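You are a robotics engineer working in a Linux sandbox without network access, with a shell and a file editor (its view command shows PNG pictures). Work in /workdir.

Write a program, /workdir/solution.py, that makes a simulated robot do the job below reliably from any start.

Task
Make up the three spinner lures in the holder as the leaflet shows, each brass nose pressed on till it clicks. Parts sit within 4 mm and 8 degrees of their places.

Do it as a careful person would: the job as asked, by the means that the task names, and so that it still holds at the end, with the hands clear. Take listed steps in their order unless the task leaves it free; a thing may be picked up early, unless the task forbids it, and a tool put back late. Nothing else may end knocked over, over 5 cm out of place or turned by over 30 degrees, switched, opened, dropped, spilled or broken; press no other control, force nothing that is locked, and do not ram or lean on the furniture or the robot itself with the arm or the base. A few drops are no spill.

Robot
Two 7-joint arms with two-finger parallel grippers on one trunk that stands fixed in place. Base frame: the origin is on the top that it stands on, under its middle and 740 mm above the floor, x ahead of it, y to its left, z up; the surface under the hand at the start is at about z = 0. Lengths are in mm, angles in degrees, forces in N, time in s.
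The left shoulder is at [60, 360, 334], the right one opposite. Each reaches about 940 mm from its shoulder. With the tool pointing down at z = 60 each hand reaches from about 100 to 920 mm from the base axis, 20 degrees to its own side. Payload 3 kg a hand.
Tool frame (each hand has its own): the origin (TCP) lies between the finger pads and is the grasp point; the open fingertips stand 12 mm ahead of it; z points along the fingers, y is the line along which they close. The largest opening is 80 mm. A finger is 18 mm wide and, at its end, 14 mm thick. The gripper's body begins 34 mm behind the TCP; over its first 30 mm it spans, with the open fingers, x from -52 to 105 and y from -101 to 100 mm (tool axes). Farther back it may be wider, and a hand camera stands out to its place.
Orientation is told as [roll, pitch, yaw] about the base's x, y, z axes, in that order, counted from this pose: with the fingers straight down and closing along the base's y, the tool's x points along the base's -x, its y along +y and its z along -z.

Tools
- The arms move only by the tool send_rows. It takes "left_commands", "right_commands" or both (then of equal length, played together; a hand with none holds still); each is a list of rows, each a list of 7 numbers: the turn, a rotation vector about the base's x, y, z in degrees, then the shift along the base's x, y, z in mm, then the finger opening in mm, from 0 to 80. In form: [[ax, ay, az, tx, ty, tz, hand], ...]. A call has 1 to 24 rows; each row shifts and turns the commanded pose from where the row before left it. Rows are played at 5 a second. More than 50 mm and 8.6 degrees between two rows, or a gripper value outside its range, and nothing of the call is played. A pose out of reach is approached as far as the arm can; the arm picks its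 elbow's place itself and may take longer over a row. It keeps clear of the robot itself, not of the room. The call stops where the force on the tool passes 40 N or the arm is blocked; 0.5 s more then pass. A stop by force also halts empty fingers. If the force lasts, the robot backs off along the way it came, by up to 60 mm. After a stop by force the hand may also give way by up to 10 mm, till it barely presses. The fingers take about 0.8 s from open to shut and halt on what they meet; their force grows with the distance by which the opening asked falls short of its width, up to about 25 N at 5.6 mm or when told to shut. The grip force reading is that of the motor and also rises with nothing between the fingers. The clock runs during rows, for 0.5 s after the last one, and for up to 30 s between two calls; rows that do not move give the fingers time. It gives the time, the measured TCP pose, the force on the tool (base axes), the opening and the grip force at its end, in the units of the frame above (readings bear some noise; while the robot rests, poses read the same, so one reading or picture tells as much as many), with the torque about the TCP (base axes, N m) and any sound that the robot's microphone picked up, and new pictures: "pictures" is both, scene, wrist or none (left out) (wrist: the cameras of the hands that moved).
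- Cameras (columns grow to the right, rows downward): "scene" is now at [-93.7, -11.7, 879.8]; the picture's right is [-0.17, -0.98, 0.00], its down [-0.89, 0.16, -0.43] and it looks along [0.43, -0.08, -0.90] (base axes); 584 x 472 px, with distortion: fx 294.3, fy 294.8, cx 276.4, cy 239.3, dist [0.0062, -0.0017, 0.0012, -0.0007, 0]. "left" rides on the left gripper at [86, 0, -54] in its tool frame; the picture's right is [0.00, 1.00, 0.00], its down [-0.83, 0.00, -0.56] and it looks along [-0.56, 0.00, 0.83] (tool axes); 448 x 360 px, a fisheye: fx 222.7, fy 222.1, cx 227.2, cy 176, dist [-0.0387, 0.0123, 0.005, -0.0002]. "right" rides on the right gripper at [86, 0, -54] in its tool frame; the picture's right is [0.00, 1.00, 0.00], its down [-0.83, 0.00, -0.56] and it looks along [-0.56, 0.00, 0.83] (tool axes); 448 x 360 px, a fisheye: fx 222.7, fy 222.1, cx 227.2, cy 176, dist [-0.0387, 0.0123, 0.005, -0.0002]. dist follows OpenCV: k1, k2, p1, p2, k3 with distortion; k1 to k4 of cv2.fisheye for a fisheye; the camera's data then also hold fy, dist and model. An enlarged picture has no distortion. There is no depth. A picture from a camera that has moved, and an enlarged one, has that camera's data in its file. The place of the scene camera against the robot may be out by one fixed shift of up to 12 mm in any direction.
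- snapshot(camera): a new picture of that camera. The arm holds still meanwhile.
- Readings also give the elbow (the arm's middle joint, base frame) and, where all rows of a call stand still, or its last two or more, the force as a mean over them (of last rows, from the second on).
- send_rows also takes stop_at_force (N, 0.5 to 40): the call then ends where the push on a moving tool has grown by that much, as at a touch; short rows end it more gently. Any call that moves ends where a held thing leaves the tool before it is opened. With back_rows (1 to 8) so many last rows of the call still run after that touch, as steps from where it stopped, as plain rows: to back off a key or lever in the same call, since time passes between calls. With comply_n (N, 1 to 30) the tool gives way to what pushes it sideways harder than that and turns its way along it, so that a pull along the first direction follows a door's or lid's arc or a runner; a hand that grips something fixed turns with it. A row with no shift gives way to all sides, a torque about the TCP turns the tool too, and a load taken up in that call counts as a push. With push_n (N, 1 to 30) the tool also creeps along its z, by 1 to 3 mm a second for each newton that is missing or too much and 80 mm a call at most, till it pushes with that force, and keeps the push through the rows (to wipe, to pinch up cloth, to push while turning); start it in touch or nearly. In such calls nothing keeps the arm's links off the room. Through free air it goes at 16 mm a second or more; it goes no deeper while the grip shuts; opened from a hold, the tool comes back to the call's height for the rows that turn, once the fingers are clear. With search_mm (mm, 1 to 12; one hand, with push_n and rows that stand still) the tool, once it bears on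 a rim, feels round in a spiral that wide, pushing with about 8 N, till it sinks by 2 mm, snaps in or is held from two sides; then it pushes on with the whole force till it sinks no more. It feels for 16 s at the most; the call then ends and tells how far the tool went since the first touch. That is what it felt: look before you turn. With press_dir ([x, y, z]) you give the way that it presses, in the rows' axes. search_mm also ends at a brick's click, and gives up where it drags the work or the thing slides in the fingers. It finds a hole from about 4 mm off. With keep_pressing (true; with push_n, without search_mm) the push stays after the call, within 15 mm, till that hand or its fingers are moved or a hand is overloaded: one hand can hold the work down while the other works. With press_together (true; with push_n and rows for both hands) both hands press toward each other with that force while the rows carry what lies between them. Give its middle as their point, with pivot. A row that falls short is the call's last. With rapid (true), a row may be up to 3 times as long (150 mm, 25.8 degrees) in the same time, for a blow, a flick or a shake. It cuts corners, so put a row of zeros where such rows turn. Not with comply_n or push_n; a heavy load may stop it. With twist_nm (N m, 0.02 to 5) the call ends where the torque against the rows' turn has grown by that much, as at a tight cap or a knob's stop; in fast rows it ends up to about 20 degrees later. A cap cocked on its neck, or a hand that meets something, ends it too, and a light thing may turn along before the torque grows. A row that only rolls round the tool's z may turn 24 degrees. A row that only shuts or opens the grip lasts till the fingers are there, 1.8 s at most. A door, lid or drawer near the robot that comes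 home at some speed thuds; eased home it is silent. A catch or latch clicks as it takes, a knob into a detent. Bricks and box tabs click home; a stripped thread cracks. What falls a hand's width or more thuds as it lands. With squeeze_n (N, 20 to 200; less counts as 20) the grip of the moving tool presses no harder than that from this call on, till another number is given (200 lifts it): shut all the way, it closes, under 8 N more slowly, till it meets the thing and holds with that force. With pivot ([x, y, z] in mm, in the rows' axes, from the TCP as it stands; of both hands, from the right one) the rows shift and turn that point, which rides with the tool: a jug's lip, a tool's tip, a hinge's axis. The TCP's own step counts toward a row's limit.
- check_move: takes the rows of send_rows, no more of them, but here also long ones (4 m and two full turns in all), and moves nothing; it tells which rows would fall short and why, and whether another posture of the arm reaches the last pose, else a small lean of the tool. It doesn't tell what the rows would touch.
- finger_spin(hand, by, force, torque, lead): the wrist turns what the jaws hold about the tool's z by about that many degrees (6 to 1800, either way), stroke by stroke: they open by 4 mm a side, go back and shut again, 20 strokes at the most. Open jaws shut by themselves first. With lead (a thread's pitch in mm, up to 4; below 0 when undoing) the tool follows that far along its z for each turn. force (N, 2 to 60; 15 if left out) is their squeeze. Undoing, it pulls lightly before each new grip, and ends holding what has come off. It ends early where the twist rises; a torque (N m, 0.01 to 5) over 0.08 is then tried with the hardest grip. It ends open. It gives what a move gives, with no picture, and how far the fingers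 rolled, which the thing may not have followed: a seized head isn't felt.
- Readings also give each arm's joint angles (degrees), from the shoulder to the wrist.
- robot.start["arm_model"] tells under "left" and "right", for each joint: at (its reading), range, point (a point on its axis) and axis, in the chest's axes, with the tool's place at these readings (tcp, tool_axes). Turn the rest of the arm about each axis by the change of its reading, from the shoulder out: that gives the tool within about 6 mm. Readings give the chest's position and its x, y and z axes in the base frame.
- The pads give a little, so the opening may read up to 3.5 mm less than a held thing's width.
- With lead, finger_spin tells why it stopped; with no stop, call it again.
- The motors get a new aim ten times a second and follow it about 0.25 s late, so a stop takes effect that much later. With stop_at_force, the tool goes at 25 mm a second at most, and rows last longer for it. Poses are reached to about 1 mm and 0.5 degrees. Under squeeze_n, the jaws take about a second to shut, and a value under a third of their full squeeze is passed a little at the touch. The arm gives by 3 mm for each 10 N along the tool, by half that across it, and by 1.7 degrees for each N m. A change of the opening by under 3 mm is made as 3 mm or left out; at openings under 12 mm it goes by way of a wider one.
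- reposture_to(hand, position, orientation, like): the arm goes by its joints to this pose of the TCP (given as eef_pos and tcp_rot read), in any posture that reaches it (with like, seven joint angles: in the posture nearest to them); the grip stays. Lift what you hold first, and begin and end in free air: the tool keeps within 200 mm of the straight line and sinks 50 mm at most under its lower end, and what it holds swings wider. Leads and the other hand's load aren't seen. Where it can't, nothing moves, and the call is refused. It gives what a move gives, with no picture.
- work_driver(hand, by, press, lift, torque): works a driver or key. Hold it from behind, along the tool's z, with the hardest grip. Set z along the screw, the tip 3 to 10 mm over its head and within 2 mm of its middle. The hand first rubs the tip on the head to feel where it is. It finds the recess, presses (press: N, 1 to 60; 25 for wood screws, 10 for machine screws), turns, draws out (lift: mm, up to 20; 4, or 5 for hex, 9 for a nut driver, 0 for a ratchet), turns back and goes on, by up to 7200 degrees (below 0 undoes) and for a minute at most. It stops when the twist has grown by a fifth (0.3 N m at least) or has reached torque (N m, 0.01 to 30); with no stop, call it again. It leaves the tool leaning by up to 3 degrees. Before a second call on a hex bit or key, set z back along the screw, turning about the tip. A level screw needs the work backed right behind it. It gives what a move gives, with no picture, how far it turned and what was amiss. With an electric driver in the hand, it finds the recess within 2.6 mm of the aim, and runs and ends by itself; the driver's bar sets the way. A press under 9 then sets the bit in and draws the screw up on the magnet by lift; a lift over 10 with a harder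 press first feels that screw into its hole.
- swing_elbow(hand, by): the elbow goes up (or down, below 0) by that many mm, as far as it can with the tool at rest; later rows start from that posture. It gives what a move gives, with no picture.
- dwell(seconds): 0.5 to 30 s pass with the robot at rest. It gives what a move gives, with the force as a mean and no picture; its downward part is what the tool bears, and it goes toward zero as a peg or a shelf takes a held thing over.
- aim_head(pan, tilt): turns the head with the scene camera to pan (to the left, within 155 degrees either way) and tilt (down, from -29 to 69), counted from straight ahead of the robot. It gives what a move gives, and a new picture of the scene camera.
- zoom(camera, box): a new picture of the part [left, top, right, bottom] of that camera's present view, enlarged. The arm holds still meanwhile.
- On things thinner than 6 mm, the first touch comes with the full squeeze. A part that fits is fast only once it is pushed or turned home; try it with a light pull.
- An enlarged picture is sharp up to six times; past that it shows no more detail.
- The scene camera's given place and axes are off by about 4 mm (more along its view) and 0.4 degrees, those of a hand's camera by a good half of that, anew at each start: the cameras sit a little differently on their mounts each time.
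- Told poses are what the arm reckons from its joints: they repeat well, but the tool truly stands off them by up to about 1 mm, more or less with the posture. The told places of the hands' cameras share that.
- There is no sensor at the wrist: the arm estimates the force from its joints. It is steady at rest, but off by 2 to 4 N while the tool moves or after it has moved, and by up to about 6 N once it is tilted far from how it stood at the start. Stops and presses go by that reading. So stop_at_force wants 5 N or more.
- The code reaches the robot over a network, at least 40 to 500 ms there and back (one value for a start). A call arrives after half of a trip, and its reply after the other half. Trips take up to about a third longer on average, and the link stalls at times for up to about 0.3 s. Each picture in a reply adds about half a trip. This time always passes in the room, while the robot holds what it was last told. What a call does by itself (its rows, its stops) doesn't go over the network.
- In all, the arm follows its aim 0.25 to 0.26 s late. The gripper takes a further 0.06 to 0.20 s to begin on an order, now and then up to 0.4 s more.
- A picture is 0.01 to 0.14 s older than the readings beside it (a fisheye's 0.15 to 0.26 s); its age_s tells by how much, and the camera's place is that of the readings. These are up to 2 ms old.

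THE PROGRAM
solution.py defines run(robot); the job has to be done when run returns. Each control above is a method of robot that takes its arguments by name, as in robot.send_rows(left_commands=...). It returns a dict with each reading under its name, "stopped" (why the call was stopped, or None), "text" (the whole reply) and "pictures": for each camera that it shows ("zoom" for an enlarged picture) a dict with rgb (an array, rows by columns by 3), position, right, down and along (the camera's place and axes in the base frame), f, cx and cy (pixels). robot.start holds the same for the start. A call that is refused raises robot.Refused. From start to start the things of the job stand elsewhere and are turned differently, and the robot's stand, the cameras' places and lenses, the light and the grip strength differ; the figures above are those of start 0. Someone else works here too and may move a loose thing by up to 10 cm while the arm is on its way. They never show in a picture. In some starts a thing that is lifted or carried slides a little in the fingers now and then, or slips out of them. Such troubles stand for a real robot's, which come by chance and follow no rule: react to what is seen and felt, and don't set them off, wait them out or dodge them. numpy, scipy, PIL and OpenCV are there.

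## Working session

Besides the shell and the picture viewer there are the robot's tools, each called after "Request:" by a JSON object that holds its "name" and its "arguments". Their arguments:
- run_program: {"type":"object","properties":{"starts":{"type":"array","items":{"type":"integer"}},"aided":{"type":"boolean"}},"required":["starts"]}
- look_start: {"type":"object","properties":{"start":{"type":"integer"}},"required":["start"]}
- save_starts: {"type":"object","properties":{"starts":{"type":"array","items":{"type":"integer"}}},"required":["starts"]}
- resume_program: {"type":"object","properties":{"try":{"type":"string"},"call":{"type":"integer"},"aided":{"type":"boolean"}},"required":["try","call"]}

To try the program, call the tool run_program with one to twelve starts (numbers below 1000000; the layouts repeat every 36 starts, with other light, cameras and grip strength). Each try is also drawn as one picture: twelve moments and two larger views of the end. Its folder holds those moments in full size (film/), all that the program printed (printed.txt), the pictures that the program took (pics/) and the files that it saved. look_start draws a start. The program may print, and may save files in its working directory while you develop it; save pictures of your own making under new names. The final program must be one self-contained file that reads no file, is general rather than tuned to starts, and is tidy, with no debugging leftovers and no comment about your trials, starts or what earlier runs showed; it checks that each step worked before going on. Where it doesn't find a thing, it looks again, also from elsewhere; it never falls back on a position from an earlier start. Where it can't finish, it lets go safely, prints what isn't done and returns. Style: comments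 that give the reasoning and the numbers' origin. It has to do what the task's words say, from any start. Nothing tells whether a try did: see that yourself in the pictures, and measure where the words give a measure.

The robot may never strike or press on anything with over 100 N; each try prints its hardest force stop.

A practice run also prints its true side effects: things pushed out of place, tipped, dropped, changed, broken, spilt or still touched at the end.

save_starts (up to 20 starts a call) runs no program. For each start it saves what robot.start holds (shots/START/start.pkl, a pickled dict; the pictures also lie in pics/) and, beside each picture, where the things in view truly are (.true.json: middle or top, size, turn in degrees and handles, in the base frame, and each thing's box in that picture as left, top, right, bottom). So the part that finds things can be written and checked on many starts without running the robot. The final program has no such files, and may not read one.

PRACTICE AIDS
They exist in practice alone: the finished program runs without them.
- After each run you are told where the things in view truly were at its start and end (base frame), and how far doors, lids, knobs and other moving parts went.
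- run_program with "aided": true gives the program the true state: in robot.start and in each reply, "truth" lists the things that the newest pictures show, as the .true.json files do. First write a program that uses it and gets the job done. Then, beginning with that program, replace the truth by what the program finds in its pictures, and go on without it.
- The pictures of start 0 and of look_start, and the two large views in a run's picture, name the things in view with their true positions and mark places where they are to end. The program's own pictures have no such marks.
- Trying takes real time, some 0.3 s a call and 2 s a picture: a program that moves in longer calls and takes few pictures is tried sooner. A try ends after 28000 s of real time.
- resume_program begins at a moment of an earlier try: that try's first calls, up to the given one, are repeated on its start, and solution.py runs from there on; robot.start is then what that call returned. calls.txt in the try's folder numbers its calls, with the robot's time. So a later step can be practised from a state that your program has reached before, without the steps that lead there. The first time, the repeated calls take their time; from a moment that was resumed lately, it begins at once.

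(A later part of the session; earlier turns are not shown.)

```bash
cd /workdir; cat src/k_job.py
```

```text
# ---------------------------------------------------------------------------------------------
# The job
# ---------------------------------------------------------------------------------------------

ATTEMPTS = 14  # for each part; shifting it counts as one

# Where to feel for the way in. A bore or a hole takes what is within 1 to 1.3 mm of its middle;
# pictures are least sure along the line of sight, which is the first coordinate here.
PECKS = [radius * heading(yaw) for radius, yaws in ((0, (0, 0)), (1.6, (0, 180, 60, 240, 120, 300)), (3.2, (0, 180))) for yaw in yaws]


class Job:
    def __init__(self, robot):
        self.scout = Scout(robot)
        self.bench = self.scout.bench
        self.grip = None     # while a part is held
        self.hemmed = None   # while room is being made for a part
        # A refused call, or a picture that upsets a fit, is a setback like any other.
        self.setbacks = Setback, robot.Refused, ValueError, cv2.error

    @property
    def arm(self):
        return self.scout.active

    # Choosing

    def obstacles_later(self, arm, part, but=None):
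        """What will stand round a part when its turn comes, `but` for one lure."""
        scout, holder = self.scout, self.bench.holder
        things = scout.obstacles(arm, [part, *(other for other in scout.parts if other.shape is BODY), *scout.placed()])
        for lure in scout.lures:
            if lure is not but:
                things.append(post(lure.hole, 8, SEAT[NOSE] + 27 if part.shape is NOSE else WIRE_TIP))
                if SEAT[part.shape] >= SEAT[PROPELLER]:
                    things += footprints(lure.parts.get(PROPELLER, Fit(PROPELLER, at_height(lure.hole, SEAT[PROPELLER]), holder.axes)))
        return things

    def way_to_shift(self, part, arms, later=False):
        """The price and the best Grip or Shove for getting a part somewhere else, now or `later`."""
        then = {arm: self.obstacles_later(arm, part) for arm in arms}
        obstacles = then if later else {arm: self.scout.obstacles(arm, [part]) for arm in arms}
        found = sorted((grip for arm in arms for grip in takings(arm, part, obstacles[arm], rough=True)),
                       key=lambda grip: grip.pose.price)
        plans = [(grip.pose.price + least_set_down(grip), grip) for grip in distinct(found)]
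        # A shove is less sure than a fair grip, and stands nothing up.
        extra = 30 + AGAIN * (not stands(part))
        if best(plans)[0] > extra + 40 and not (part.shape is BODY and stands(part)):
            plans += [(price + extra, shove) for arm in arms
                      for price, shove in shoves(arm, part, obstacles[arm], then[arm]) + rolls(arm, part, obstacles[arm])]
        return best(plans)

    def way_to_thread(self, part, lure, arms, tilts=None):
        """The price and the best Grip that takes a part straight to the lure."""
        return best((grip.pose.price + pose.price, grip) for arm in arms for grip, pose in threadings(
            arm, takings(arm, part, self.scout.obstacles(arm, [part]), False, tilts),
            lure, self.bench.holder, self.scout.obstacles(arm, lure.parts.values())))

    def choose(self, part, lure, arms, reluctance):
        """A Grip or Shove for the part, or None; and whether that takes it straight to the lure."""
        price, grip = self.way_to_thread(part, lure, arms)
        if price > reluctance:
            shifting_price, plan = self.way_to_shift(part, arms)
            if shifting_price + reluctance < price:
                return plan, False
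        return grip, True

    def spots(self, part, next_arm):
        """Places on the bench and the boards to put a part on for `next_arm`, the best first."""
        spots = self.bench.spot(*np.meshgrid(np.arange(-60, 320, 15.0), np.arange(60, 760, 15.0))).reshape(-1, 3)
        for board in self.bench.boards:
            spots[beside(self.bench.outline(board), spots) < -25, 2] = BOARD_TOP
        things = self.obstacles_later(self.arm, part) + self.scout.obstacles(self.arm)
        if part.shape is BODY:
            # It is as much in the way of the other parts as they would be in its way, were they as tall.
            things += [post(other.middle, 0, WIRE_TIP) for other in self.scout.parts]
        if self.hemmed:
            things.append(post(self.hemmed.middle, 70, WIRE_TIP))
        room = roominess(things, spots)
        # The poorer the grip, the shorter the way had better be.
        cost = 100 * (1 - room) + (0.02 + 0.004 * max(self.grip.cost - 30, 0)) * level_distance(spots.T, self.arm.place)
        # An arm can turn and tilt its hand most freely at 350 to 530 from its base.
        for arm, weight in ((self.arm, 0.1), (next_arm, 0.25)):
            cost += weight * np.maximum(np.abs(level_distance(spots.T, arm.base) - 440) - 90, 0)
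        chosen = []
        for index in np.argsort(cost):
            if len(chosen) < 6 and room[index] > 0.3 and all(level_distance(spots[index], spot) > 45 for spot in chosen):
                chosen.append(spots[index])
        return chosen

    def next_steps(self, arm, part):
        """The grips that would get a part further, each at the cost of all that follows from it."""
        if not ready(part):
            options = [replace(grip, cost=grip.cost + least_set_down(grip)) for grip in grips(part, rough=True) if grip.cost < AGAIN]
            return sorted(options, key=lambda grip: grip.cost)[:24]
        lure = self.lure_for(part)
        options, costs = [grip for grip in grips(part, rough=False) if grip.cost < AGAIN], {}
        for grip, pose in threadings(arm, options, lure, self.bench.holder, self.obstacles_later(arm, part, but=lure)):
            costs[grip.likeness] = min(costs.get(grip.likeness, np.inf), pose.price)
        return [replace(grip, cost=grip.cost + costs[grip.likeness]) for grip in options if grip.likeness in costs]

    def lure_for(self, part):
        lures = self.scout.lacking(part.shape) or self.scout.lures
        return min(lures, key=lambda lure: part.mismatch[PALETTE[part.shape][lure.mark]])

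    def settings(self, spot, next_arm, steps):
        """Poses for putting the held part down on a spot, at a cost that includes the next step.

        `steps` keeps the grips for that step from one spot to the next.
        """
        arm, grip, found = self.arm, self.grip, []
        for tilt, offset, cost in set_downs(grip):
            moves = [(grip.release, spot + turn(yaw * UP) @ offset, tool_axes(yaw, tilt), LIFT, cost) for yaw in YAWS]
            poses = [pose for pose in rated(arm, self.scout.obstacles(arm), moves) if np.isfinite(pose.cost)]
            landings = [landed(grip.held.carried(pose.place, pose.axes), spot[2]) for pose in poses]
            if poses:
                if tilt not in steps:
                    steps[tilt] = self.next_steps(next_arm, landings[0])
                moves = [step.taking(landing) for landing in landings for step in steps[tilt]]
                costs = [pose.price for pose in rated(next_arm, self.obstacles_later(next_arm, grip.held), moves)]
                onward = np.reshape(costs, (len(poses), -1)).min(axis=1, initial=3 * AGAIN)
                found += [replace(pose, cost=pose.cost + more) for pose, more in zip(poses, onward)]
        return found

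    # Handling

    def check_hold(self, square=True):
        """The opening tells whether the part is still there, and whether it is still `square` to the pads."""
        name, width = self.grip.held.shape.name, self.grip.width
        if self.arm.gap < 0.6:
            raise Slipped(f"the {name} is not in the fingers")
        if square and abs(self.arm.gap - width) > 2.5:
            raise Setback(f"the {name} has turned in the fingers")

    def come_down(self, pose):
        """Lower the hand into a pose, unless it meets something."""
        arm = pose.arm
        if not (arm.move(pose.place + 8 * UP, pose.axes, step=5, touch=8) and arm.move(pose.place, step=2, touch=7)):
            pose.shun()
            raise Setback(f"the {arm.side} hand met something on its way down")
        arm.trim(pose.place)

    def pick(self, part, grip):
        arm, pose = grip.pose.arm, grip.pose
        self.scout.go([pose])
        arm.set_fingers(grip.opening)
        self.come_down(pose)
        arm.set_fingers(0)
        if not 0.6 < arm.gap < grip.opening - 2:
            pose.shun()
            arm.set_fingers(grip.opening)
            raise Setback(f"the fingers missed the {part.shape.name}")
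        # Closing centres the part between the pads.
        held = part.seen_from(arm.place, arm.axes)
        self.grip = replace(grip, held=replace(held, place=held.place + [0, grip.held.middle[1] - held.middle[1], 0]))
        self.scout.parts.remove(part)
        try:
            free = arm.move(pose.place + LIFT * UP, step=5, touch=15)
            self.check_hold(square=False)
            if free and part.shape is BODY:
                # One that has slid down the fingers would drag the rack along.
                free = self.look_in_hand() and np.linalg.norm(self.grip.held.place - held.place) < 4 or not stands(part)
            if not free:
                arm.move(pose.place, step=2, touch=5.5)
                self.let_go(pose.place[2] + LIFT, cramped=True)
                self.scout.parts.append(part)
                raise Setback(f"the {part.shape.name} has not come up with the hand")
        except Setback:
            pose.shun()
            raise

    def let_go(self, z, cramped=False):
        """Open the fingers and rise to z; if `cramped`, they open fully only there. Returns where the part was left."""
        arm, grip, self.grip = self.arm, self.grip, None
        part = grip.held.carried(arm.place, arm.axes)
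        arm.set_fingers(grip.opening if cramped else grip.release)
        arm.move(at_height(arm.aim, z), step=10)
        if arm.opening < grip.release:
            arm.set_fingers(grip.release)
        return part

    def put_down(self, elsewhere=True):
        """Put the held part back or `elsewhere`: where it can best be taken from again, standing if it can."""
        scout, arm, grip = self.scout, self.arm, self.grip
        self.check_hold(square=False)
        for lure in scout.lures:
            lure.doubtful = False
        back = replace(grip.pose, cost=10 * AGAIN * elsewhere)
        steps = {next_arm: {} for next_arm in (scout.arms[0], arm) if elsewhere}
        spots = [(rank, spot, next_arm) for next_arm in steps for rank, spot in enumerate(self.spots(grip.held, next_arm))]
        poses = [back]
        for rank, spot, next_arm in sorted(spots, key=lambda entry: entry[0]):
            if min(pose.price for pose in poses) > least_set_down(grip) + 60 + 10 * rank:
                poses += self.settings(spot, next_arm, steps[next_arm])
        pose = scout.go(poses, grip.load)
        self.check_hold(square=False)
        if arm.move(pose.place + 12 * UP, pose.axes, step=5, touch=8):
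            arm.move(pose.place, step=1.5, touch=5.5)
        part = self.let_go(pose.place[2] + LIFT, cramped=pose is back)
        scout.parts.append(part if pose is back else landed(part, self.bench.ground(part.middle)))
        # Where this may have led nowhere, the next try is to go differently.
        if pose.cost > 3 * AGAIN:
            pose.shun()
        if pose.cost > 3 * AGAIN or not ready(scout.parts[-1]):
            grip.pose.shun()

    def shove(self, part, shove):
        scout, arm, pose = self.scout, shove.pose.arm, shove.pose
        scout.go([pose], self.grip.load if self.grip else ())
        arm.set_fingers(0)
        begin, end = shove.stroke
        if shove.from_above:
            self.come_down(replace(pose, place=pose.place + 4 * UP))
            if not arm.move(pose.place - 2.5 * UP, step=1, touch=5.5):
                arm.move(arm.aim - 1.7 * UP, loaded=True)  # some 5 N, by the give of the arm
            through = arm.move(arm.aim + end - begin, step=3, touch=12, loaded=True)
        else:
            self.come_down(pose)
            pose.shun()  # should the part stay where it is, the next try is to go differently
            through = arm.move(begin, step=3, touch=7)
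            if through:
                arm.trim(begin)
                through = arm.move(arm.aim + end - begin, step=4, touch=8)
                arm.move(end - 3 * unit(end - begin) if through else begin, step=5)
            if not through:
                arm.move(pose.place, step=5)
        arm.move(arm.aim + LIFT * UP, step=5)
        scout.parts.remove(part)
        scout.parts.append(replace(part, place=part.place + through * shove.shift))

    def look_in_hand(self):
        """Measure how the part sits in the fingers now. False if the picture does not tell."""
        arm, held = self.arm, self.grip.held
        expected = held.carried(arm.place, arm.axes)
        pictures = [arm.look(expected.middle + 10 * UP * (held.shape is BODY), 45 if held.shape is BODY else 28)]

        def hidden(points, _):
            local = (points - arm.place) @ arm.axes
            return (np.abs(local[:, 1]) > arm.gap / 2 - 0.5) & (local[:, 2] < 14)

        # One view tells little along its line of sight; a part is likelier to have slid down than aside.
        frame = np.c_[np.cross(arm.axes[:, 1], UP), arm.axes[:, 1], UP]
        slides = np.arange(-34 if held.shape is BODY else -12, 6, 0.5)
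        shifts = np.array(list(itertools.product([0], (-1, -0.5, 0, 0.5, 1), slides))) @ frame.T
        sway, pivot = (0.7, arm.place) if held.shape is BODY else (4, expected.middle)
        turns = [2.5 * sway * k * frame[:, 1] for k in (0, -1, 1, -2, 2, -3, 3, -4, 4)]
        turns += [spin * UP for spin in (-8, 8, -16, 16, -24, 24) if held.shape in (PROPELLER, NOSE)]
        fits = []
        for vector in turns:
            guess = scan([expected.seen_from(pivot, np.eye(3)).carried(pivot, turn(vector))], pictures, shifts, 0.5, hidden)[0]
            fits.append(refine(guess, pictures, (0.4, 1.5, 3), (0.7, sway, 3), frame, hidden=hidden))
        # Nor does it tell much of a swing between the pads, so a turn counts only if it fits clearly better.
        fit = max(fits, key=lambda fit: fit.share + (0.2 if held.shape is BODY else 0.08) * (fit is fits[0]))
        if fit.share > SURE:
            self.grip.held = fit.seen_from(arm.place, arm.axes)
        return fit.share > SURE

    def find_entry(self, lure):
        """Measure the tip of the lure's wire or, while it has none, the middle of its hole."""
        if not lure.parts:
            hole = find_hole(lure.hole, self.arm.look_twice(lure.hole, 30, 20))
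            return hole.place if hole else lure.hole
        # The more the camera is raised, the more the fingers stand between it and the tip.
        body, top, aside = lure.parts[BODY], [*lure.parts.values()][-1], 25 * max(self.arm.axes[2, 0], 0)
        bare = HOLDER_TOP + 10 if top is body else top.points[:, 2].max() + 1
        pictures = self.arm.look_twice(at_height(body.place, (bare + WIRE_TIP) / 2), (WIRE_TIP - bare) / 2 + 15, 20, aside)
        fit = find_standing([replace(body, place=at_height(body.place, SEAT[BODY]))], pictures, lambda points, _: points[:, 2] < bare, 5)
        if fit:
            return fit.place + 90 * fit.axes[:, 2]
        # The grey wire may not stand out from the bench, but a bore keeps it within 0.8 mm of its middle.
        fit = find_standing([top], pictures, None, 4)
        return fit and at_height(fit.place, WIRE_TIP)

    def thread(self, lure):
        """Bring the held part onto the lure's wire, or a body into its hole, and let go."""
        scout, arm, grip = self.scout, self.arm, self.grip
        shape = grip.held.shape
        self.check_hold()
        plans = threadings(arm, [grip], lure, self.bench.holder, scout.obstacles(arm, lure.parts.values()))
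        pose = scout.go([pose for _, pose in plans], grip.load)
        hover = pose.place + pose.rise * UP
        release = grip.held.carried(pose.place, pose.axes)
        self.check_hold()
        lure.doubtful = True
        arm.heard.clear()
        for peck in PECKS:
            # A miss may push the wire aside or the part up, so both are measured each time.
            entry = self.find_entry(lure)
            arm.move(hover, pose.axes)
            self.check_hold()
            # The fingers hide much of a small part, but a body that is not made out has swung aside.
            swung = not self.look_in_hand() and shape is BODY
            part = grip.held.carried(arm.place, arm.axes)
            if entry is None or swung or part.tilt > 12:
                pose.shun()
                raise Setback("the wire is not to be seen" if entry is None else f"the {shape.name} has turned in the fingers")
            askew = np.linalg.norm(turn_between(part.axes, release.axes)) > 3
            axes = release.axes @ grip.held.axes.T if askew else pose.axes
            mouth = axes @ grip.held.place
            above = entry + turn((yaw_of(axes[:, 1]) - 90) * UP) @ peck + 3.5 * UP - mouth
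            arm.move(above, axes, step=5)
            arm.trim(above)
            self.check_hold()
            if arm.move(arm.aim - 10 * UP, step=1, touch=5.5):
                break
            arm.move(at_height(arm.aim, above[2] + HOVER), pose.axes, step=5)
        else:
            pose.shun()
            raise Setback(f"the {shape.name} does not go on")
        arm.move(at_height(arm.aim, release.place[2] - mouth[2]), step=1 if shape is NOSE else 2, touch=7)
        if shape is NOSE:
            self.press(lure)
        self.check_seat(lure, self.let_go(max(hover[2], WIRE_TIP + 22) + 13 * (shape is NOSE)), close=True)
        lure.doubtful = False

    def press(self, lure):
        """Push down on the nose, a millimetre at a time, until it has clicked and been followed home.

        A push fit takes up to 30 N, and 5 mm of give in the arm are 10 N or more. The nose itself
        has 1.2 mm to go: much more means that it slides in the fingers.
        """
        arm, start = self.arm, self.arm.place[2]
        for _ in range(20):
            arm.move(arm.aim - UP, loaded=True)
            lure.clicked = any("snap" in sound or "click" in sound for sound in arm.heard)
            if lure.clicked and arm.place[2] - arm.aim[2] > 5 or arm.force[2] > 30 or start - arm.place[2] > 3:
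                break
        arm.move(at_height(arm.aim, arm.place[2]), loaded=True)

    def press_with_fingertips(self, lure):
        """Press on the eye of a nose that the grip alone did not get home."""
        nose = lure.parts[NOSE]
        axes = [tool_axes(yaw) for yaw in YAWS]
        place = nose.place + (27 + 12) * UP
        pose = self.scout.go([pose for arm in self.scout.arms for pose in
                              arm.rate(self.scout.obstacles(arm, lure.parts.values()), [place] * len(axes), axes, 0, 15)])
        arm = pose.arm
        arm.set_fingers(0)
        arm.trim(place + 15 * UP)
        arm.heard.clear()
        if not arm.move(arm.aim - 20 * UP, step=1, touch=5.5):
            self.press(lure)
        arm.move(place + 20 * UP, step=10)
        arm.set_fingers(20)
        self.check_seat(lure, nose)

    def check_seat(self, lure, part, close=False):
        """See that the part sits on the lure: from where the hand is, if `close`, then from elsewhere."""
        shape, known = part.shape, part.shape in lure.parts
        guess = Fit(shape, at_height(lure.hole, SEAT[shape]), turn(yaw_of(part.axes[:, 0]) * UP))
        guesses = [guess.turned(yaw * UP) for yaw in (range(0, 180, 10) if shape is PROPELLER else [0])]
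        hidden = covered_by([self.bench.outline(self.bench.holder)], guess.place)
        middle, reach = (guess.place + 50 * UP, 50) if shape is BODY else (guess.middle, 34)
        lure.parts.setdefault(shape, guess)
        try:
            for here in (close, False):
                pictures, pose = (self.arm.look_twice(middle, reach, 20), None) if here else self.scout.glance(middle, reach, lure.parts[shape])
                fit = find_standing(guesses, pictures, hidden, 4 + SEAT[shape] / 8, range(-4, 14), 1 if shape is BODY else 4)
                if fit:
                    break
                if pose:
                    pose.arm.fruitless.append(pose.posture)
        finally:
            if not known:
                del lure.parts[shape]
        if not fit:
            if close:
                self.scout.lose(shape, lure.hole)
            raise Setback(f"the {shape.name} is not to be seen on the {MARKS[lure.mark]} lure")
        lure.parts[shape] = fit
        if abs(fit.place[2] - SEAT[shape]) > 3.5:
            lure.trouble = f"its {shape.name} sits {fit.place[2] - SEAT[shape]:+.0f} mm off its height"

    # The steps

    def carry_out(self, part, plan):
        if isinstance(plan, Shove):
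            self.shove(part, plan)
        else:
            self.pick(part, plan)
            self.put_down()

    def shift(self, part, plan):
        """Get a part out of the way."""
        print(f"moving the {part.colour} {part.shape.name} to where there is more room")
        part = self.scout.remeasure(part, plan.pose)
        _, plan = self.way_to_shift(part, [plan.pose.arm])
        if plan is None:
            raise Setback(f"no room to take the {part.shape.name}")
        self.carry_out(part, plan)
        self.scout.remeasure(self.scout.parts[-1])

    def sweep_out(self, part):
        """Sweep a part out from where the fingers do not reach, with a body that is borrowed from the rack."""
        scout, plans, onward = self.scout, [], {}

        def paddles(arm, bodies, tilt):
            return [(grip.pose.price, (body, grip)) for body in bodies if body.shape is BODY and stands(body)
                    for grip in takings(arm, body, scout.obstacles(arm, [body]), False, [tilt])]

        # Taken with the camera low, a body lies flat once the hand is tilted the other way.
        for arm, tilt in itertools.product(scout.arms, (-45, -39, -33, -24)):
            price, paddle = best(paddles(arm, scout.parts, tilt))
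            for more, shove in shoves(arm, part, scout.obstacles(arm, [part]), self.obstacles_later(arm, part), paddle[1]) if paddle else ():
                key, swept = tuple(np.round(shove.shift)), replace(part, place=part.place + shove.shift)
                if key not in onward:
                    onward[key] = min([2 * AGAIN] + [grip.pose.price for other in scout.arms
                                                     for grip in takings(other, swept, scout.obstacles(other, [part]), True)])
                plans.append((0.3 * price + more + onward[key], (*paddle, shove)))
        _, plan = best(plans)
        if plan is None:
            raise Hopeless(f"the {part.colour} {part.shape.name} is out of the hands' reach")
        print(f"sweeping the {part.colour} {part.shape.name} out into the open")
        body, grip, shove = plan
        _, paddle = best(paddles(grip.pose.arm, [scout.remeasure(body, grip.pose)], grip.tilt))
        if paddle:
            self.pick(*paddle)
            self.shove(part, shove)
            swept = scout.parts[-1]
            self.put_down(elsewhere=False)
            scout.remeasure(swept)

    def prepare(self):
        """Move the parts that the wires would make hard to get at, then those at the foot of the mast."""
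        scout, tried = self.scout, []  # three tries at one place are enough
        for _ in range(2 * ATTEMPTS):
            self.attempt(scout.retrieve)
            parts = [part for part in scout.parts if part.shape is not BODY
                     and sum(level_distance(part.middle, place) < 6 for place in tried) < 3]
            by_holder = [part for part in parts if beside(self.bench.outline(self.bench.holder), part.middle) < 110]
            # Round the mast, the outer parts are in the way of the inner ones.
            by_mast = sorted((part for part in parts if np.hypot(*part.middle[:2]) < 140), key=lambda part: -np.hypot(*part.middle[:2]))
            if not by_holder + by_mast:
                return
            part = (by_holder + by_mast)[0]
            tried.append(part.middle)
            later = self.way_to_shift(part, scout.arms, later=True)[0] if by_holder else np.inf
            now, plan = self.way_to_shift(part, scout.arms) if later > 45 else (np.inf, None)
            if not by_holder and now > 2.5 * AGAIN and not isinstance(self.attempt(self.sweep_out, part), Hopeless):
                continue
            # What is awkward in any case is better done while there is room to try again.
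            if now + (15 if later < 70 + AGAIN * (not stands(part)) else -15) < later:
                self.attempt(self.shift, part, plan)
            else:
                tried += [part.middle] * 2

    def make_room(self, part):
        self.hemmed = part
        for other in sorted(self.scout.parts, key=lambda other: level_distance(other.middle, part.middle)):
            if other is not part and level_distance(other.middle, part.middle) < 110:
                _, plan = self.way_to_shift(other, self.scout.arms)
                if plan:
                    return self.shift(other, plan)
        # It is struck off the map, so that any other of its kind is tried or searched for first.
        self.scout.parts.remove(part)
        self.scout.blanks.append(part.middle)
        raise Hopeless(f"no room to take the {part.colour} {part.shape.name}")

    def advance(self, shape, lure, attempt):
        """Do the next thing toward getting such a part onto the lure."""
        scout, self.hemmed = self.scout, None
        if shape in lure.parts:
            return self.press_with_fingertips(lure)
        if lure.doubtful:
            # A part that left the fingers over the lure may have found its own way.
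            lure.doubtful = False
            return self.check_seat(lure, Fit(shape, lure.hole, self.bench.holder.axes))
        scout.retrieve()
        part, reluctance = scout.find(shape, lure), 70 + 25 * attempt
        plan, _ = self.choose(part, lure, scout.arms, reluctance)
        if plan is None:
            return self.make_room(part)
        part = scout.remeasure(part, plan.pose)
        if part not in scout.choices(shape, lure):
            return
        plan, direct = self.choose(part, lure, [plan.pose.arm], reluctance)
        if plan and direct:
            self.pick(part, plan)
            self.thread(lure)
        elif plan:
            self.carry_out(part, plan)

    def attempt(self, action, *arguments):
        """Run a step with an empty hand. After a setback, get the hand clear and return the setback."""
        self.scout.count_bodies()
        try:
            if self.grip:
                self.put_down()
            action(*arguments)
        except self.setbacks as setback:
            print(setback)
            if isinstance(setback, Slipped) and self.grip:
                grip, self.grip = self.grip, None
                self.scout.lose(grip.held.shape, self.arm.place)
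                with suppress(*self.setbacks):
                    self.arm.set_fingers(grip.opening)  # an eye or a blade is too thin to be felt, and may still be caught
            if self.arm and self.arm.place[2] < 135:
                with suppress(*self.setbacks):
                    self.arm.rise(max([self.arm.place[2] + LIFT] + [thing.top + 30 for thing in self.scout.unsure]))
            return setback

    def fit(self, shape, lure):
        """Get such a part onto the lure, or note why not."""
        setbacks = []
        for attempt in range(ATTEMPTS):
            setbacks += filter(None, [self.attempt(self.advance, shape, lure, attempt)])
            if lure.trouble:
                return
            if lure.has(shape):
                return print(f"{MARKS[lure.mark]} lure: {PALETTE[shape][lure.mark]} {shape.name} in place")
            if sum(isinstance(setback, Hopeless) for setback in setbacks) == 2:
                break
        lure.trouble = str(setbacks[-1]) if setbacks else f"its {shape.name} could not be fitted"

    def do(self):
        scout = self.scout
        for step in (scout.set_up, scout.take_stock, scout.correct_head):
            if all(self.attempt(step) for _ in range(3)) and not scout.lures:
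                return
        self.attempt(scout.search, scout.missing)
        self.attempt(self.prepare)
        # A lure that had to be given up gets a second chance when the bench is emptier.
        for _ in range(2):
            for lure in scout.lures:
                if not lure.has(NOSE):
                    lure.trouble = ""
            for shape, lure in itertools.product(SEAT, scout.lures):
                if not (lure.trouble or lure.has(shape)):
                    self.fit(shape, lure)

    def finish(self):
        """Leave the hands empty and out of the way."""
        if all(self.attempt(self.scout.park) for _ in range(3)) and self.grip:
            # There is no way to a better place, so the part is set down on what lies below it.
            with suppress(*self.setbacks):
                self.arm.move(at_height(self.arm.place, 0), self.arm.axes, step=2, touch=6)
                self.let_go(200)


def run(robot):
    job = Job(robot)
    job.do()
    job.finish()
    for lure in job.scout.lures:
        print(f"The {MARKS[lure.mark]} lure is " + (f"not done: {lure.trouble}." if lure.trouble else "done."))
    if not job.scout.lures:
        print("No lure is done: the holder could not be measured.")
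```

```bash
cd /workdir; cat src/c_room.py; cat dev/sim.py; cat dev/t_map.py
```

```text
# ---------------------------------------------------------------------------------------------
# What the hands must keep clear of
# ---------------------------------------------------------------------------------------------

ROOMY = 15.0  # more clearance than this is no better
TIGHT = 1.5   # less than this counts as a collision


class Obstacle(NamedTuple):
    """An upright prism on a rectangle, grown all round by `rounding`."""
    x: float
    y: float
    cos: float
    sin: float
    half_length: float
    half_width: float
    top: float
    rounding: float
    bottom: float

    def grown(self, wider, taller):
        return self._replace(rounding=self.rounding + wider, top=self.top + taller)

    def holds(self, points, margin=0):
        return (beside(self, points) < margin) & (points[..., 2] > self.bottom) & (points[..., 2] < self.top)


def block(place, yaw, length, width, top, rounding=0, bottom=0):
    return Obstacle(*map(float, (*place[:2], *heading(yaw)[:2], length / 2, width / 2, top, rounding, bottom)))


def post(place, radius, top):
    return block(place, 0, 0, 0, top, radius)


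def beside(obstacle, points):
    """Level distance of the points from an obstacle's outline, below 0 inside it."""
    x, y, cos, sin, half_length, half_width, _, rounding, _ = obstacle
    dx, dy = points[..., 0] - x, points[..., 1] - y
    along, across = np.abs(dx * cos + dy * sin) - half_length, np.abs(dy * cos - dx * sin) - half_width
    outside = np.hypot(np.maximum(along, 0), np.maximum(across, 0))
    return outside + np.minimum(np.maximum(along, across), 0) - rounding


def clearance(obstacles, points, radii):
    """Least level gap between each set of balls (sets, balls, 3) and the obstacles.

    Heights are known far better than outlines, so whatever a ball passes over by more than the
    arm's 1.2 mm of error does not count. What it passes under does, so that a pose that is clear
    can always be reached and left straight up and down.
    """
    if len(points) == 0:
        return np.zeros(0)
    radii = np.broadcast_to(radii, points.shape[1])
    underside = points[..., 2] - radii - 1.2
    lowest = underside.min(axis=1)
    gaps = np.where(lowest < 0, -ROOMY, ROOMY)
    middles = points[:, ::7].mean(axis=1)
    spreads = (level_distance(points.T, middles.T[:, None]).T + radii).max(axis=1)
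    for obstacle in obstacles:
        near = np.flatnonzero((gaps >= 0) & (lowest < obstacle.top) & (beside(obstacle, middles) < spreads + gaps))
        if len(near):
            sets, balls = np.nonzero(underside[near] < obstacle.top)
            found = beside(obstacle, points[near[sets], balls]) - radii[balls]
            gaps[near] = np.minimum(gaps[near], np.minimum.reduceat(found, np.searchsorted(sets, range(len(near)))))
    return gaps


def covered_by(obstacles, place):
    """A test for points near the place that the obstacles hide from a camera."""
    near = [obstacle for obstacle in obstacles if beside(obstacle, place) < 130]

    def hidden(points, eye):
        rays = points[:, None] + np.arange(1.5, 110, 3)[:, None] * unit(eye - points)[:, None]
        blocked = np.zeros(len(points), bool)
        for obstacle in near:
            blocked |= obstacle.holds(rays).any(axis=1)
        return blocked

    return hidden


def box_skin(x, y, z, spacing, radius):
    """Balls (x, y, z, radius) on the faces of a box."""
    ticks = [np.linspace(low, high, int(np.ceil(abs(high - low) / spacing)) + 1) for low, high in (x, y, z)]
    grid = np.stack(np.meshgrid(*ticks), axis=-1).reshape(-1, 3)
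    on_face = ((grid == [x[0], y[0], z[0]]) | (grid == [x[1], y[1], z[1]])).any(axis=1)
    return np.c_[grid[on_face], np.full(on_face.sum(), radius)]


# The hand in the tool frame, from its data sheet and pictures of it. A finger is given from its
# pad's face outward: the tip, and the shank that flares toward the palm.
FINGER = np.vstack([box_skin((-9, 9), (0, 14), (-6, 12), 4.5, 0), box_skin((-10, 10), (4, 20), (-16, -7), 7, 1),
                    box_skin((-10, 10), (6, 27), (-34, -17), 9, 2)])
HAND = np.vstack([box_skin((-32, 32), (-101, 101), (-46, -34), 11, 4),      # palm
                  box_skin((-52, 32), (-101, 101), (-100, -46), 18, 4),     # its back, with the camera's clamp
                  box_skin((32, 96), (-45, 45), (-60, -47), 13, 4),         # camera
                  box_skin((32, 112), (-45, 45), (-100, -64), 18, 4),
                  [(0, 0, -z, 52) for z in range(130, 260, 30)]])           # flange and last joint


def hand_balls(places, axes, openings, load=()):
    """The balls of the hand and its `load` at each of several tool poses, and their radii."""
    balls = np.vstack([FINGER, FINGER * [1, -1, 1, 1], HAND, *load]).astype(np.float32)
    points = np.float32(places)[:, None] + balls[:, :3] @ np.swapaxes(np.float32(axes), 1, 2)
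    outward = (np.reshape(openings, (-1, 1)) / 2 * axes[:, :, 1])[:, None]
    points[:, :len(FINGER)] += outward
    points[:, len(FINGER):2 * len(FINGER)] -= outward
    return points, balls[:, 3]


# kinematic stand-in for the robot: checks the planning on the shown layouts and on random ones
exec(open('/workdir/dev/lib.py').read())
import copy, builtins, traceback
W={**pickle.load(open('/workdir/dev/world0.pkl','rb')),**pickle.load(open('/workdir/dev/world1.pkl','rb'))}
DIRS=sorted(W,key=lambda s:s[-3:]); SH={s.name:s for s in SEAT}
try: LITE=pickle.load(open('/workdir/dev/lite.pkl','rb'))
except FileNotFoundError:
    LITE={}
    for d in DIRS:
        D=pickle.load(open('/workdir/'+d+'/data.pkl','rb')); LITE[d]=dict(start={k:v for k,v in D['start'].items() if k!='pictures'},leaf=D['leaf'])
    pickle.dump(LITE,open('/workdir/dev/lite.pkl','wb'))
VERB=int(os.environ.get('V',0))
def say(*a):
    if VERB: builtins.print('[%d]'%R.calls,*a,flush=True)
def print(*a):
    say('PRINT',*a)
    if 'in place' not in str(a[0]) and 'is done' not in str(a[0]): R.notes.append(str(a[0]))
def tinted(f,c): return replace(f,mismatch={k:0. if k==c else 30. for k in PALETTE[f.shape]},share=.9,length=50)
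class Sim(FakeRobot):
    def __init__(s,d,seed):
        super().__init__(LITE[d]['start']); s.d=d; s.calls=s.pics=s.picks=0; s.notes=[]; s.held=None; s.rng=np.random.default_rng(seed); s.seed=seed
        s.k={a:Kinematics(s.start,a) for a in('left','right')}; s.q={a:np.array(s.start[a+'_joint angles'],float) for a in s.k}; s.gap={a:80. for a in s.k}; s.on=[]; s.heard=None; s.worst=0
    def populate(s,job):
        b=job.bench; w=W[s.d]; b.leaflet=LITE[s.d]['leaf']
        b.holder,b.rack,*b.boards=[Fit(sh,*x) for sh,x in zip((HOLDER,RACK,BOARD,BOARD),w['big'])]; s.job=job
        parts=[Fit(SH[n],p,a) for n,p,a,m,_ in w['parts'] if s.seed==0 or n=='body']; s.parts=parts
        if os.environ.get('AT'):
            parts[:]=[p for p in parts if p.shape is not SMALL_BEAD]; parts.append(Fit(SMALL_BEAD,np.array([*eval(os.environ['AT']),0.]),np.eye(3)))
        if os.environ.get('MAST'):
            rng=s.rng; sh=[BIG_BEAD,SMALL_BEAD,PROPELLER,NOSE][rng.integers(4)]; parts[:]=[p for p in parts if p.shape is not sh]; b_=b
            while True:
                f=Fit(sh,rng.uniform(55,125)*heading(yaw_of(b.along)+rng.uniform(-70,70)),turn(rng.uniform(0,360)*UP)@turn([0,90*(sh is NOSE),0])); f=replace(f,place=f.place-f.points[:,2].min()*UP)
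                if min(beside(t,f.points).min() for t in b.obstacles() if not t.bottom)>1: parts.append(f); s.notes.append('MAST %s %s'%(sh.name,np.round(f.middle[:2]))); break
        for sh in SEAT:
            while sum(p.shape is sh for p in parts)<3: parts.append(s.scatter(sh))
            for p,c in zip([p for p in parts if p.shape is sh],s.rng.permutation(PALETTE[sh])): p.__dict__.update(tinted(p,c).__dict__)
    def scatter(s,sh,near=None,spread=100):
        b=s.job.bench
        while True:
            X=b.spot(s.rng.uniform(-65,310),s.rng.uniform(20,790)) if near is None else at_height(near+s.rng.uniform(-spread,spread,3),0)
            lying=sh in (NOSE,BODY) or s.rng.random()<(.04 if near is None else .5)
            f=Fit(sh,X,turn(s.rng.uniform(0,360)*UP)@turn([0,90*lying,0] if sh is not PROPELLER else [90*lying,0,0])); f=replace(f,place=f.place-f.points[:,2].min()*UP)
            things=b.obstacles()+[t for p in s.parts+s.on for t in footprints(p)]
            for bd in b.boards:
                if beside(b.outline(bd),f.points).max()<-2: f=replace(f,place=f.place+12*UP); things.remove(b.outline(bd))
            if min(beside(t,f.points).min()-(30 if t.top>120 else 0) for t in things)>(4 if near is None else 1) and level_distance(X,b.spot(-212,297))>155: return f
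    def reply(s):
        s.calls+=1; out={'stopped':None,'heard':s.heard}; s.heard=None
        for a,k in s.k.items():
            p,A,_,_=k.forward(s.q[a][None]); out.update({a+'_eef_pos':p[0],a+'_tcp_rot':Rotation.from_matrix(A[0]@FINGERS_DOWN).as_euler('xyz',degrees=True),a+'_joint angles':s.q[a],a+'_contact_force':np.zeros(3),a+'_finger_gap':s.gap[a]})
        if s.calls>2500: raise SystemExit
        return out
    def check(s,a,qs,what):
        if s.job.bench.holder is None or not s.job.scout.lures: return
        p,A,_,_=s.k[a].forward(qs); things=s.job.bench.obstacles()+[t for f in s.parts+s.on if what=='travel' or level_distance(f.middle,p[-1])>45 and level_distance(f.middle,p[0])>45 for t in footprints(f)]
        c=clearance(things,*hand_balls(p,A,s.gap[a])).min()
        if c<-1.5: s.notes.append('HIT %s %.0f at call %d'%(what,c,s.calls)); say(s.notes[-1])
    def reposture_to(s,hand,position,orientation,like):
        s.check(hand,np.linspace(s.q[hand],like,5),'travel'); s.q[hand]=np.array(like); s.slip(hand); return s.reply()
    def slip(s,a):
        if s.held and s.rng.random()<SLIP:
            p=s.k[a].forward(s.q[a][None])[0][0]
            if 1: f=s.scatter(s.held.shape,p,60); s.parts.append(tinted(f,s.held.colour)); s.held=None; s.gap[a]=0; s.notes.append('slip')
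    def send_rows(s,stop_at_force=None,**kw):
        (key,rows),=kw.items(); a=key[:-9]; rows=np.array(rows); k=s.k[a]; (p,),(A,),_,_=k.forward(s.q[a][None]); q0=s.q[a]
        if np.abs(rows[:,:6]).max()>0:
            for r in rows: p=p+r[3:6]; A=turn(r[:3])@A
            q,_=k.refine(p[None],A[None],q0[None]); s.q[a]=q[0]; s.check(a,np.linspace(q0,q[0],4),'rows')
            if s.held and s.held.shape is NOSE and abs(s.held.carried(p,A).place[2]-82)<1.5: s.heard='snap'
        o=rows[-1,6]
        if o==0 and s.gap[a]>0 and not s.held:
            f=min(s.parts,key=lambda f:level_distance(f.middle,p),default=None); s.gap[a]=0
            if f and s.want and f.shape is s.want.held.shape and np.linalg.norm(f.seen_from(p,A).middle-s.want.held.middle)<4: s.parts.remove(f); s.held=replace(s.want.held,mismatch=f.mismatch); s.gap[a]=s.want.width-.4; s.picks+=1
        elif o>0:
            s.gap[a]=o
            if s.held:
                f=s.held.carried(p,A); s.held=None; l=[l for l in s.job.scout.lures if level_distance(l.hole,f.place)<3]
                if l: s.on.append(replace(f,place=at_height(l[0].hole,SEAT[f.shape])))
                else:
                    s.parts.append(landed(f,s.job.bench.ground(f.middle)))
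        return s.reply()
def look(s,place,reach): R.calls+=1; R.pics+=1; return None
Arm.look=look
def set_up(s):
    R.populate(R.job); b=s.bench
    for a in s.arms: R.q[a.side]=a.home.copy(); R.gap[a.side]=30.; a.read(R.reply()); a.aim,a.aim_axes,a.opening=a.place,a.axes,30.; a.mount=np.array([86,0,-54.]),np.eye(3)
    s.unsure=[block(b.rack.place,yaw_of(b.rack.axes[:,0]),104,0,96,20)]
    s.lures=[Lure(k,b.holder.place+b.holder.axes@[(k-1)*60,0,24]) for k in range(3)]; R.calls+=60
Scout.set_up=set_up; Scout.correct_head=lambda s:None; Bench.photograph=lambda s:None; Bench.map=lambda s:None; Bench.uncorrected=lambda s,p:p
Bench.blobs=lambda s,p,st:[(.5,at_height(f.middle,8)) for f in R.parts if not(f.shape is BODY and f.tilt<20)]
def recognise(pictures,place,shapes,obstacles,reach=14):
    c=[f for f in R.parts if f.shape in shapes and level_distance(f.middle,place)<reach]; return replace(min(c,key=lambda f:level_distance(f.middle,place))) if c else None
def find_standing(guesses,pictures,hidden,reach,heights=(0,),sway=1):
    c=[f for f in R.parts+R.on if f.shape is guesses[0].shape and level_distance(f.place,guesses[0].place)<reach]; return replace(c[0]) if c else None
def find_hole(place,pictures): return Fit(HOLE,place,np.eye(3))
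Job.look_in_hand=lambda s:(look(0,0,0),True)[1]
def pdesc(p): return '%s cost %.0f room %.1f yaw %.0f tilt %.0f nw %s q %s' % (p.arm.side, p.cost, p.room, yaw_of(p.axes[:, 1]) - 90, np.degrees(np.arctan2(p.axes[2, 0], -p.axes[2, 2])), nw(p.place), np.round(p.posture))
def nw(p): return np.round([p@R.job.bench.inward,p@R.job.bench.along]).astype(int)
_pick=Job.pick
def pick(s,part,grip):
    R.want=grip; say('pick',part.shape.name,'tilt %.0f'%part.tilt,nw(part.middle),'open %.0f'%grip.opening,pdesc(grip.pose))
    if grip.pose.cost>60: R.notes.append('dear %s %s %.0f r%.1f'%(part.shape.name,nw(part.middle),grip.pose.cost,grip.pose.room))
    _pick(s,part,grip)
Job.pick=pick
_shove=Job.shove
def shove(s,part,d):
    R.want=None; say('shove',part.shape.name,nw(part.middle),'by',nw(d.shift),'stroke',d.stroke.round().tolist(),s.grip and s.grip.tilt,pdesc(d.pose)); R.notes.append('%s %s %s %.0f r%.1f'%('paddle' if s.grip else 'drag' if d.from_above else 'shove',part.shape.name,nw(part.middle),d.pose.cost,d.pose.room))
    _shove(s,part,d)
    f=min(R.parts,key=lambda f:level_distance(f.middle,part.middle)); f.place=f.place+d.shift; f.place[2]+=s.bench.ground(f.middle)-f.points[:,2].min()
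Job.shove=shove
_go=Scout.go
def go(s,poses,load=()):
    p=_go(s,poses,load)
    if load: say('  to',pdesc(p))
    return p
Scout.go=go
SLIP=float(os.environ.get('SLIP',0))
def one(i,seed):
    global R
    R=Sim(DIRS[i],seed); t=time.process_time(); job=R.job=Job(R)
    if os.environ.get('PREP'): job.advance=lambda *a:sys.exit()
    try: job.do(); job.attempt(job.scout.park)
    except SystemExit: R.notes.append('CAP')
    except Exception: traceback.print_exc()
    from collections import Counter
    builtins.print(i,seed,'OK ' if len(R.on)==15 else 'FAIL','calls',R.calls,'pics',R.pics,'picks',R.picks,'cpu %.0f'%(time.process_time()-t),'MB %.0f'%(__import__('resource').getrusage(0).ru_maxrss/1e3),'|','; '.join('%s%s'%(k,' x%d'%v if v>1 else '') for k,v in Counter(R.notes).items()),flush=True)
    return job
if __name__=='__main__':
    for a in sys.argv[1:]:
        i,seed=a.split(':')
        for i in (range(*map(int,i.split('-'))) if '-' in i else [int(i)]): one(i,int(seed))
exec(open('/workdir/dev/lib.py').read())
def pic(f):
    d=json.load(open(f[:-4]+'.json')); d['rgb']=cv2.imread(f)[...,::-1]; return Picture(d)
def bench_of(run):
    fs=sorted(glob.glob(run+'/pics/*'))
    fs=[f for f in fs if f.endswith('.png')]
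    k=[i for i,f in enumerate(fs) if f.endswith('_scene.png') and not f.endswith('000_scene.png')][0]
    tiles=[pic(f) for f in fs[k+1:k+11]]
    whole=pic(fs[k]); side=1 if whole.axes[1,2]<0 else -1
    b=Bench(FakeRobot({'head pan, tilt':[-side,60]})); b.tiles=tiles; return b
if __name__=='__main__':
    b=bench_of(sys.argv[1]); b.map(); print(b.side,b.holder.place,b.holder.share,b.rack.place,[x.place for x in b.boards],b.leaflet)
    view,known,points=b.top_view(b.pictures,2.,6); light=cv2.blur(view.min(axis=2),(3,3))
    im=np.clip(view*100,0,255).astype(np.uint8); im2=np.repeat(np.clip((light-1)/.6*255,0,255).astype(np.uint8)[...,None],3,2)
    cv2.imwrite('/workdir/v/m.png',cv2.resize(np.hstack([im,im2])[...,::-1],None,fx=1.3,fy=1.3))
```

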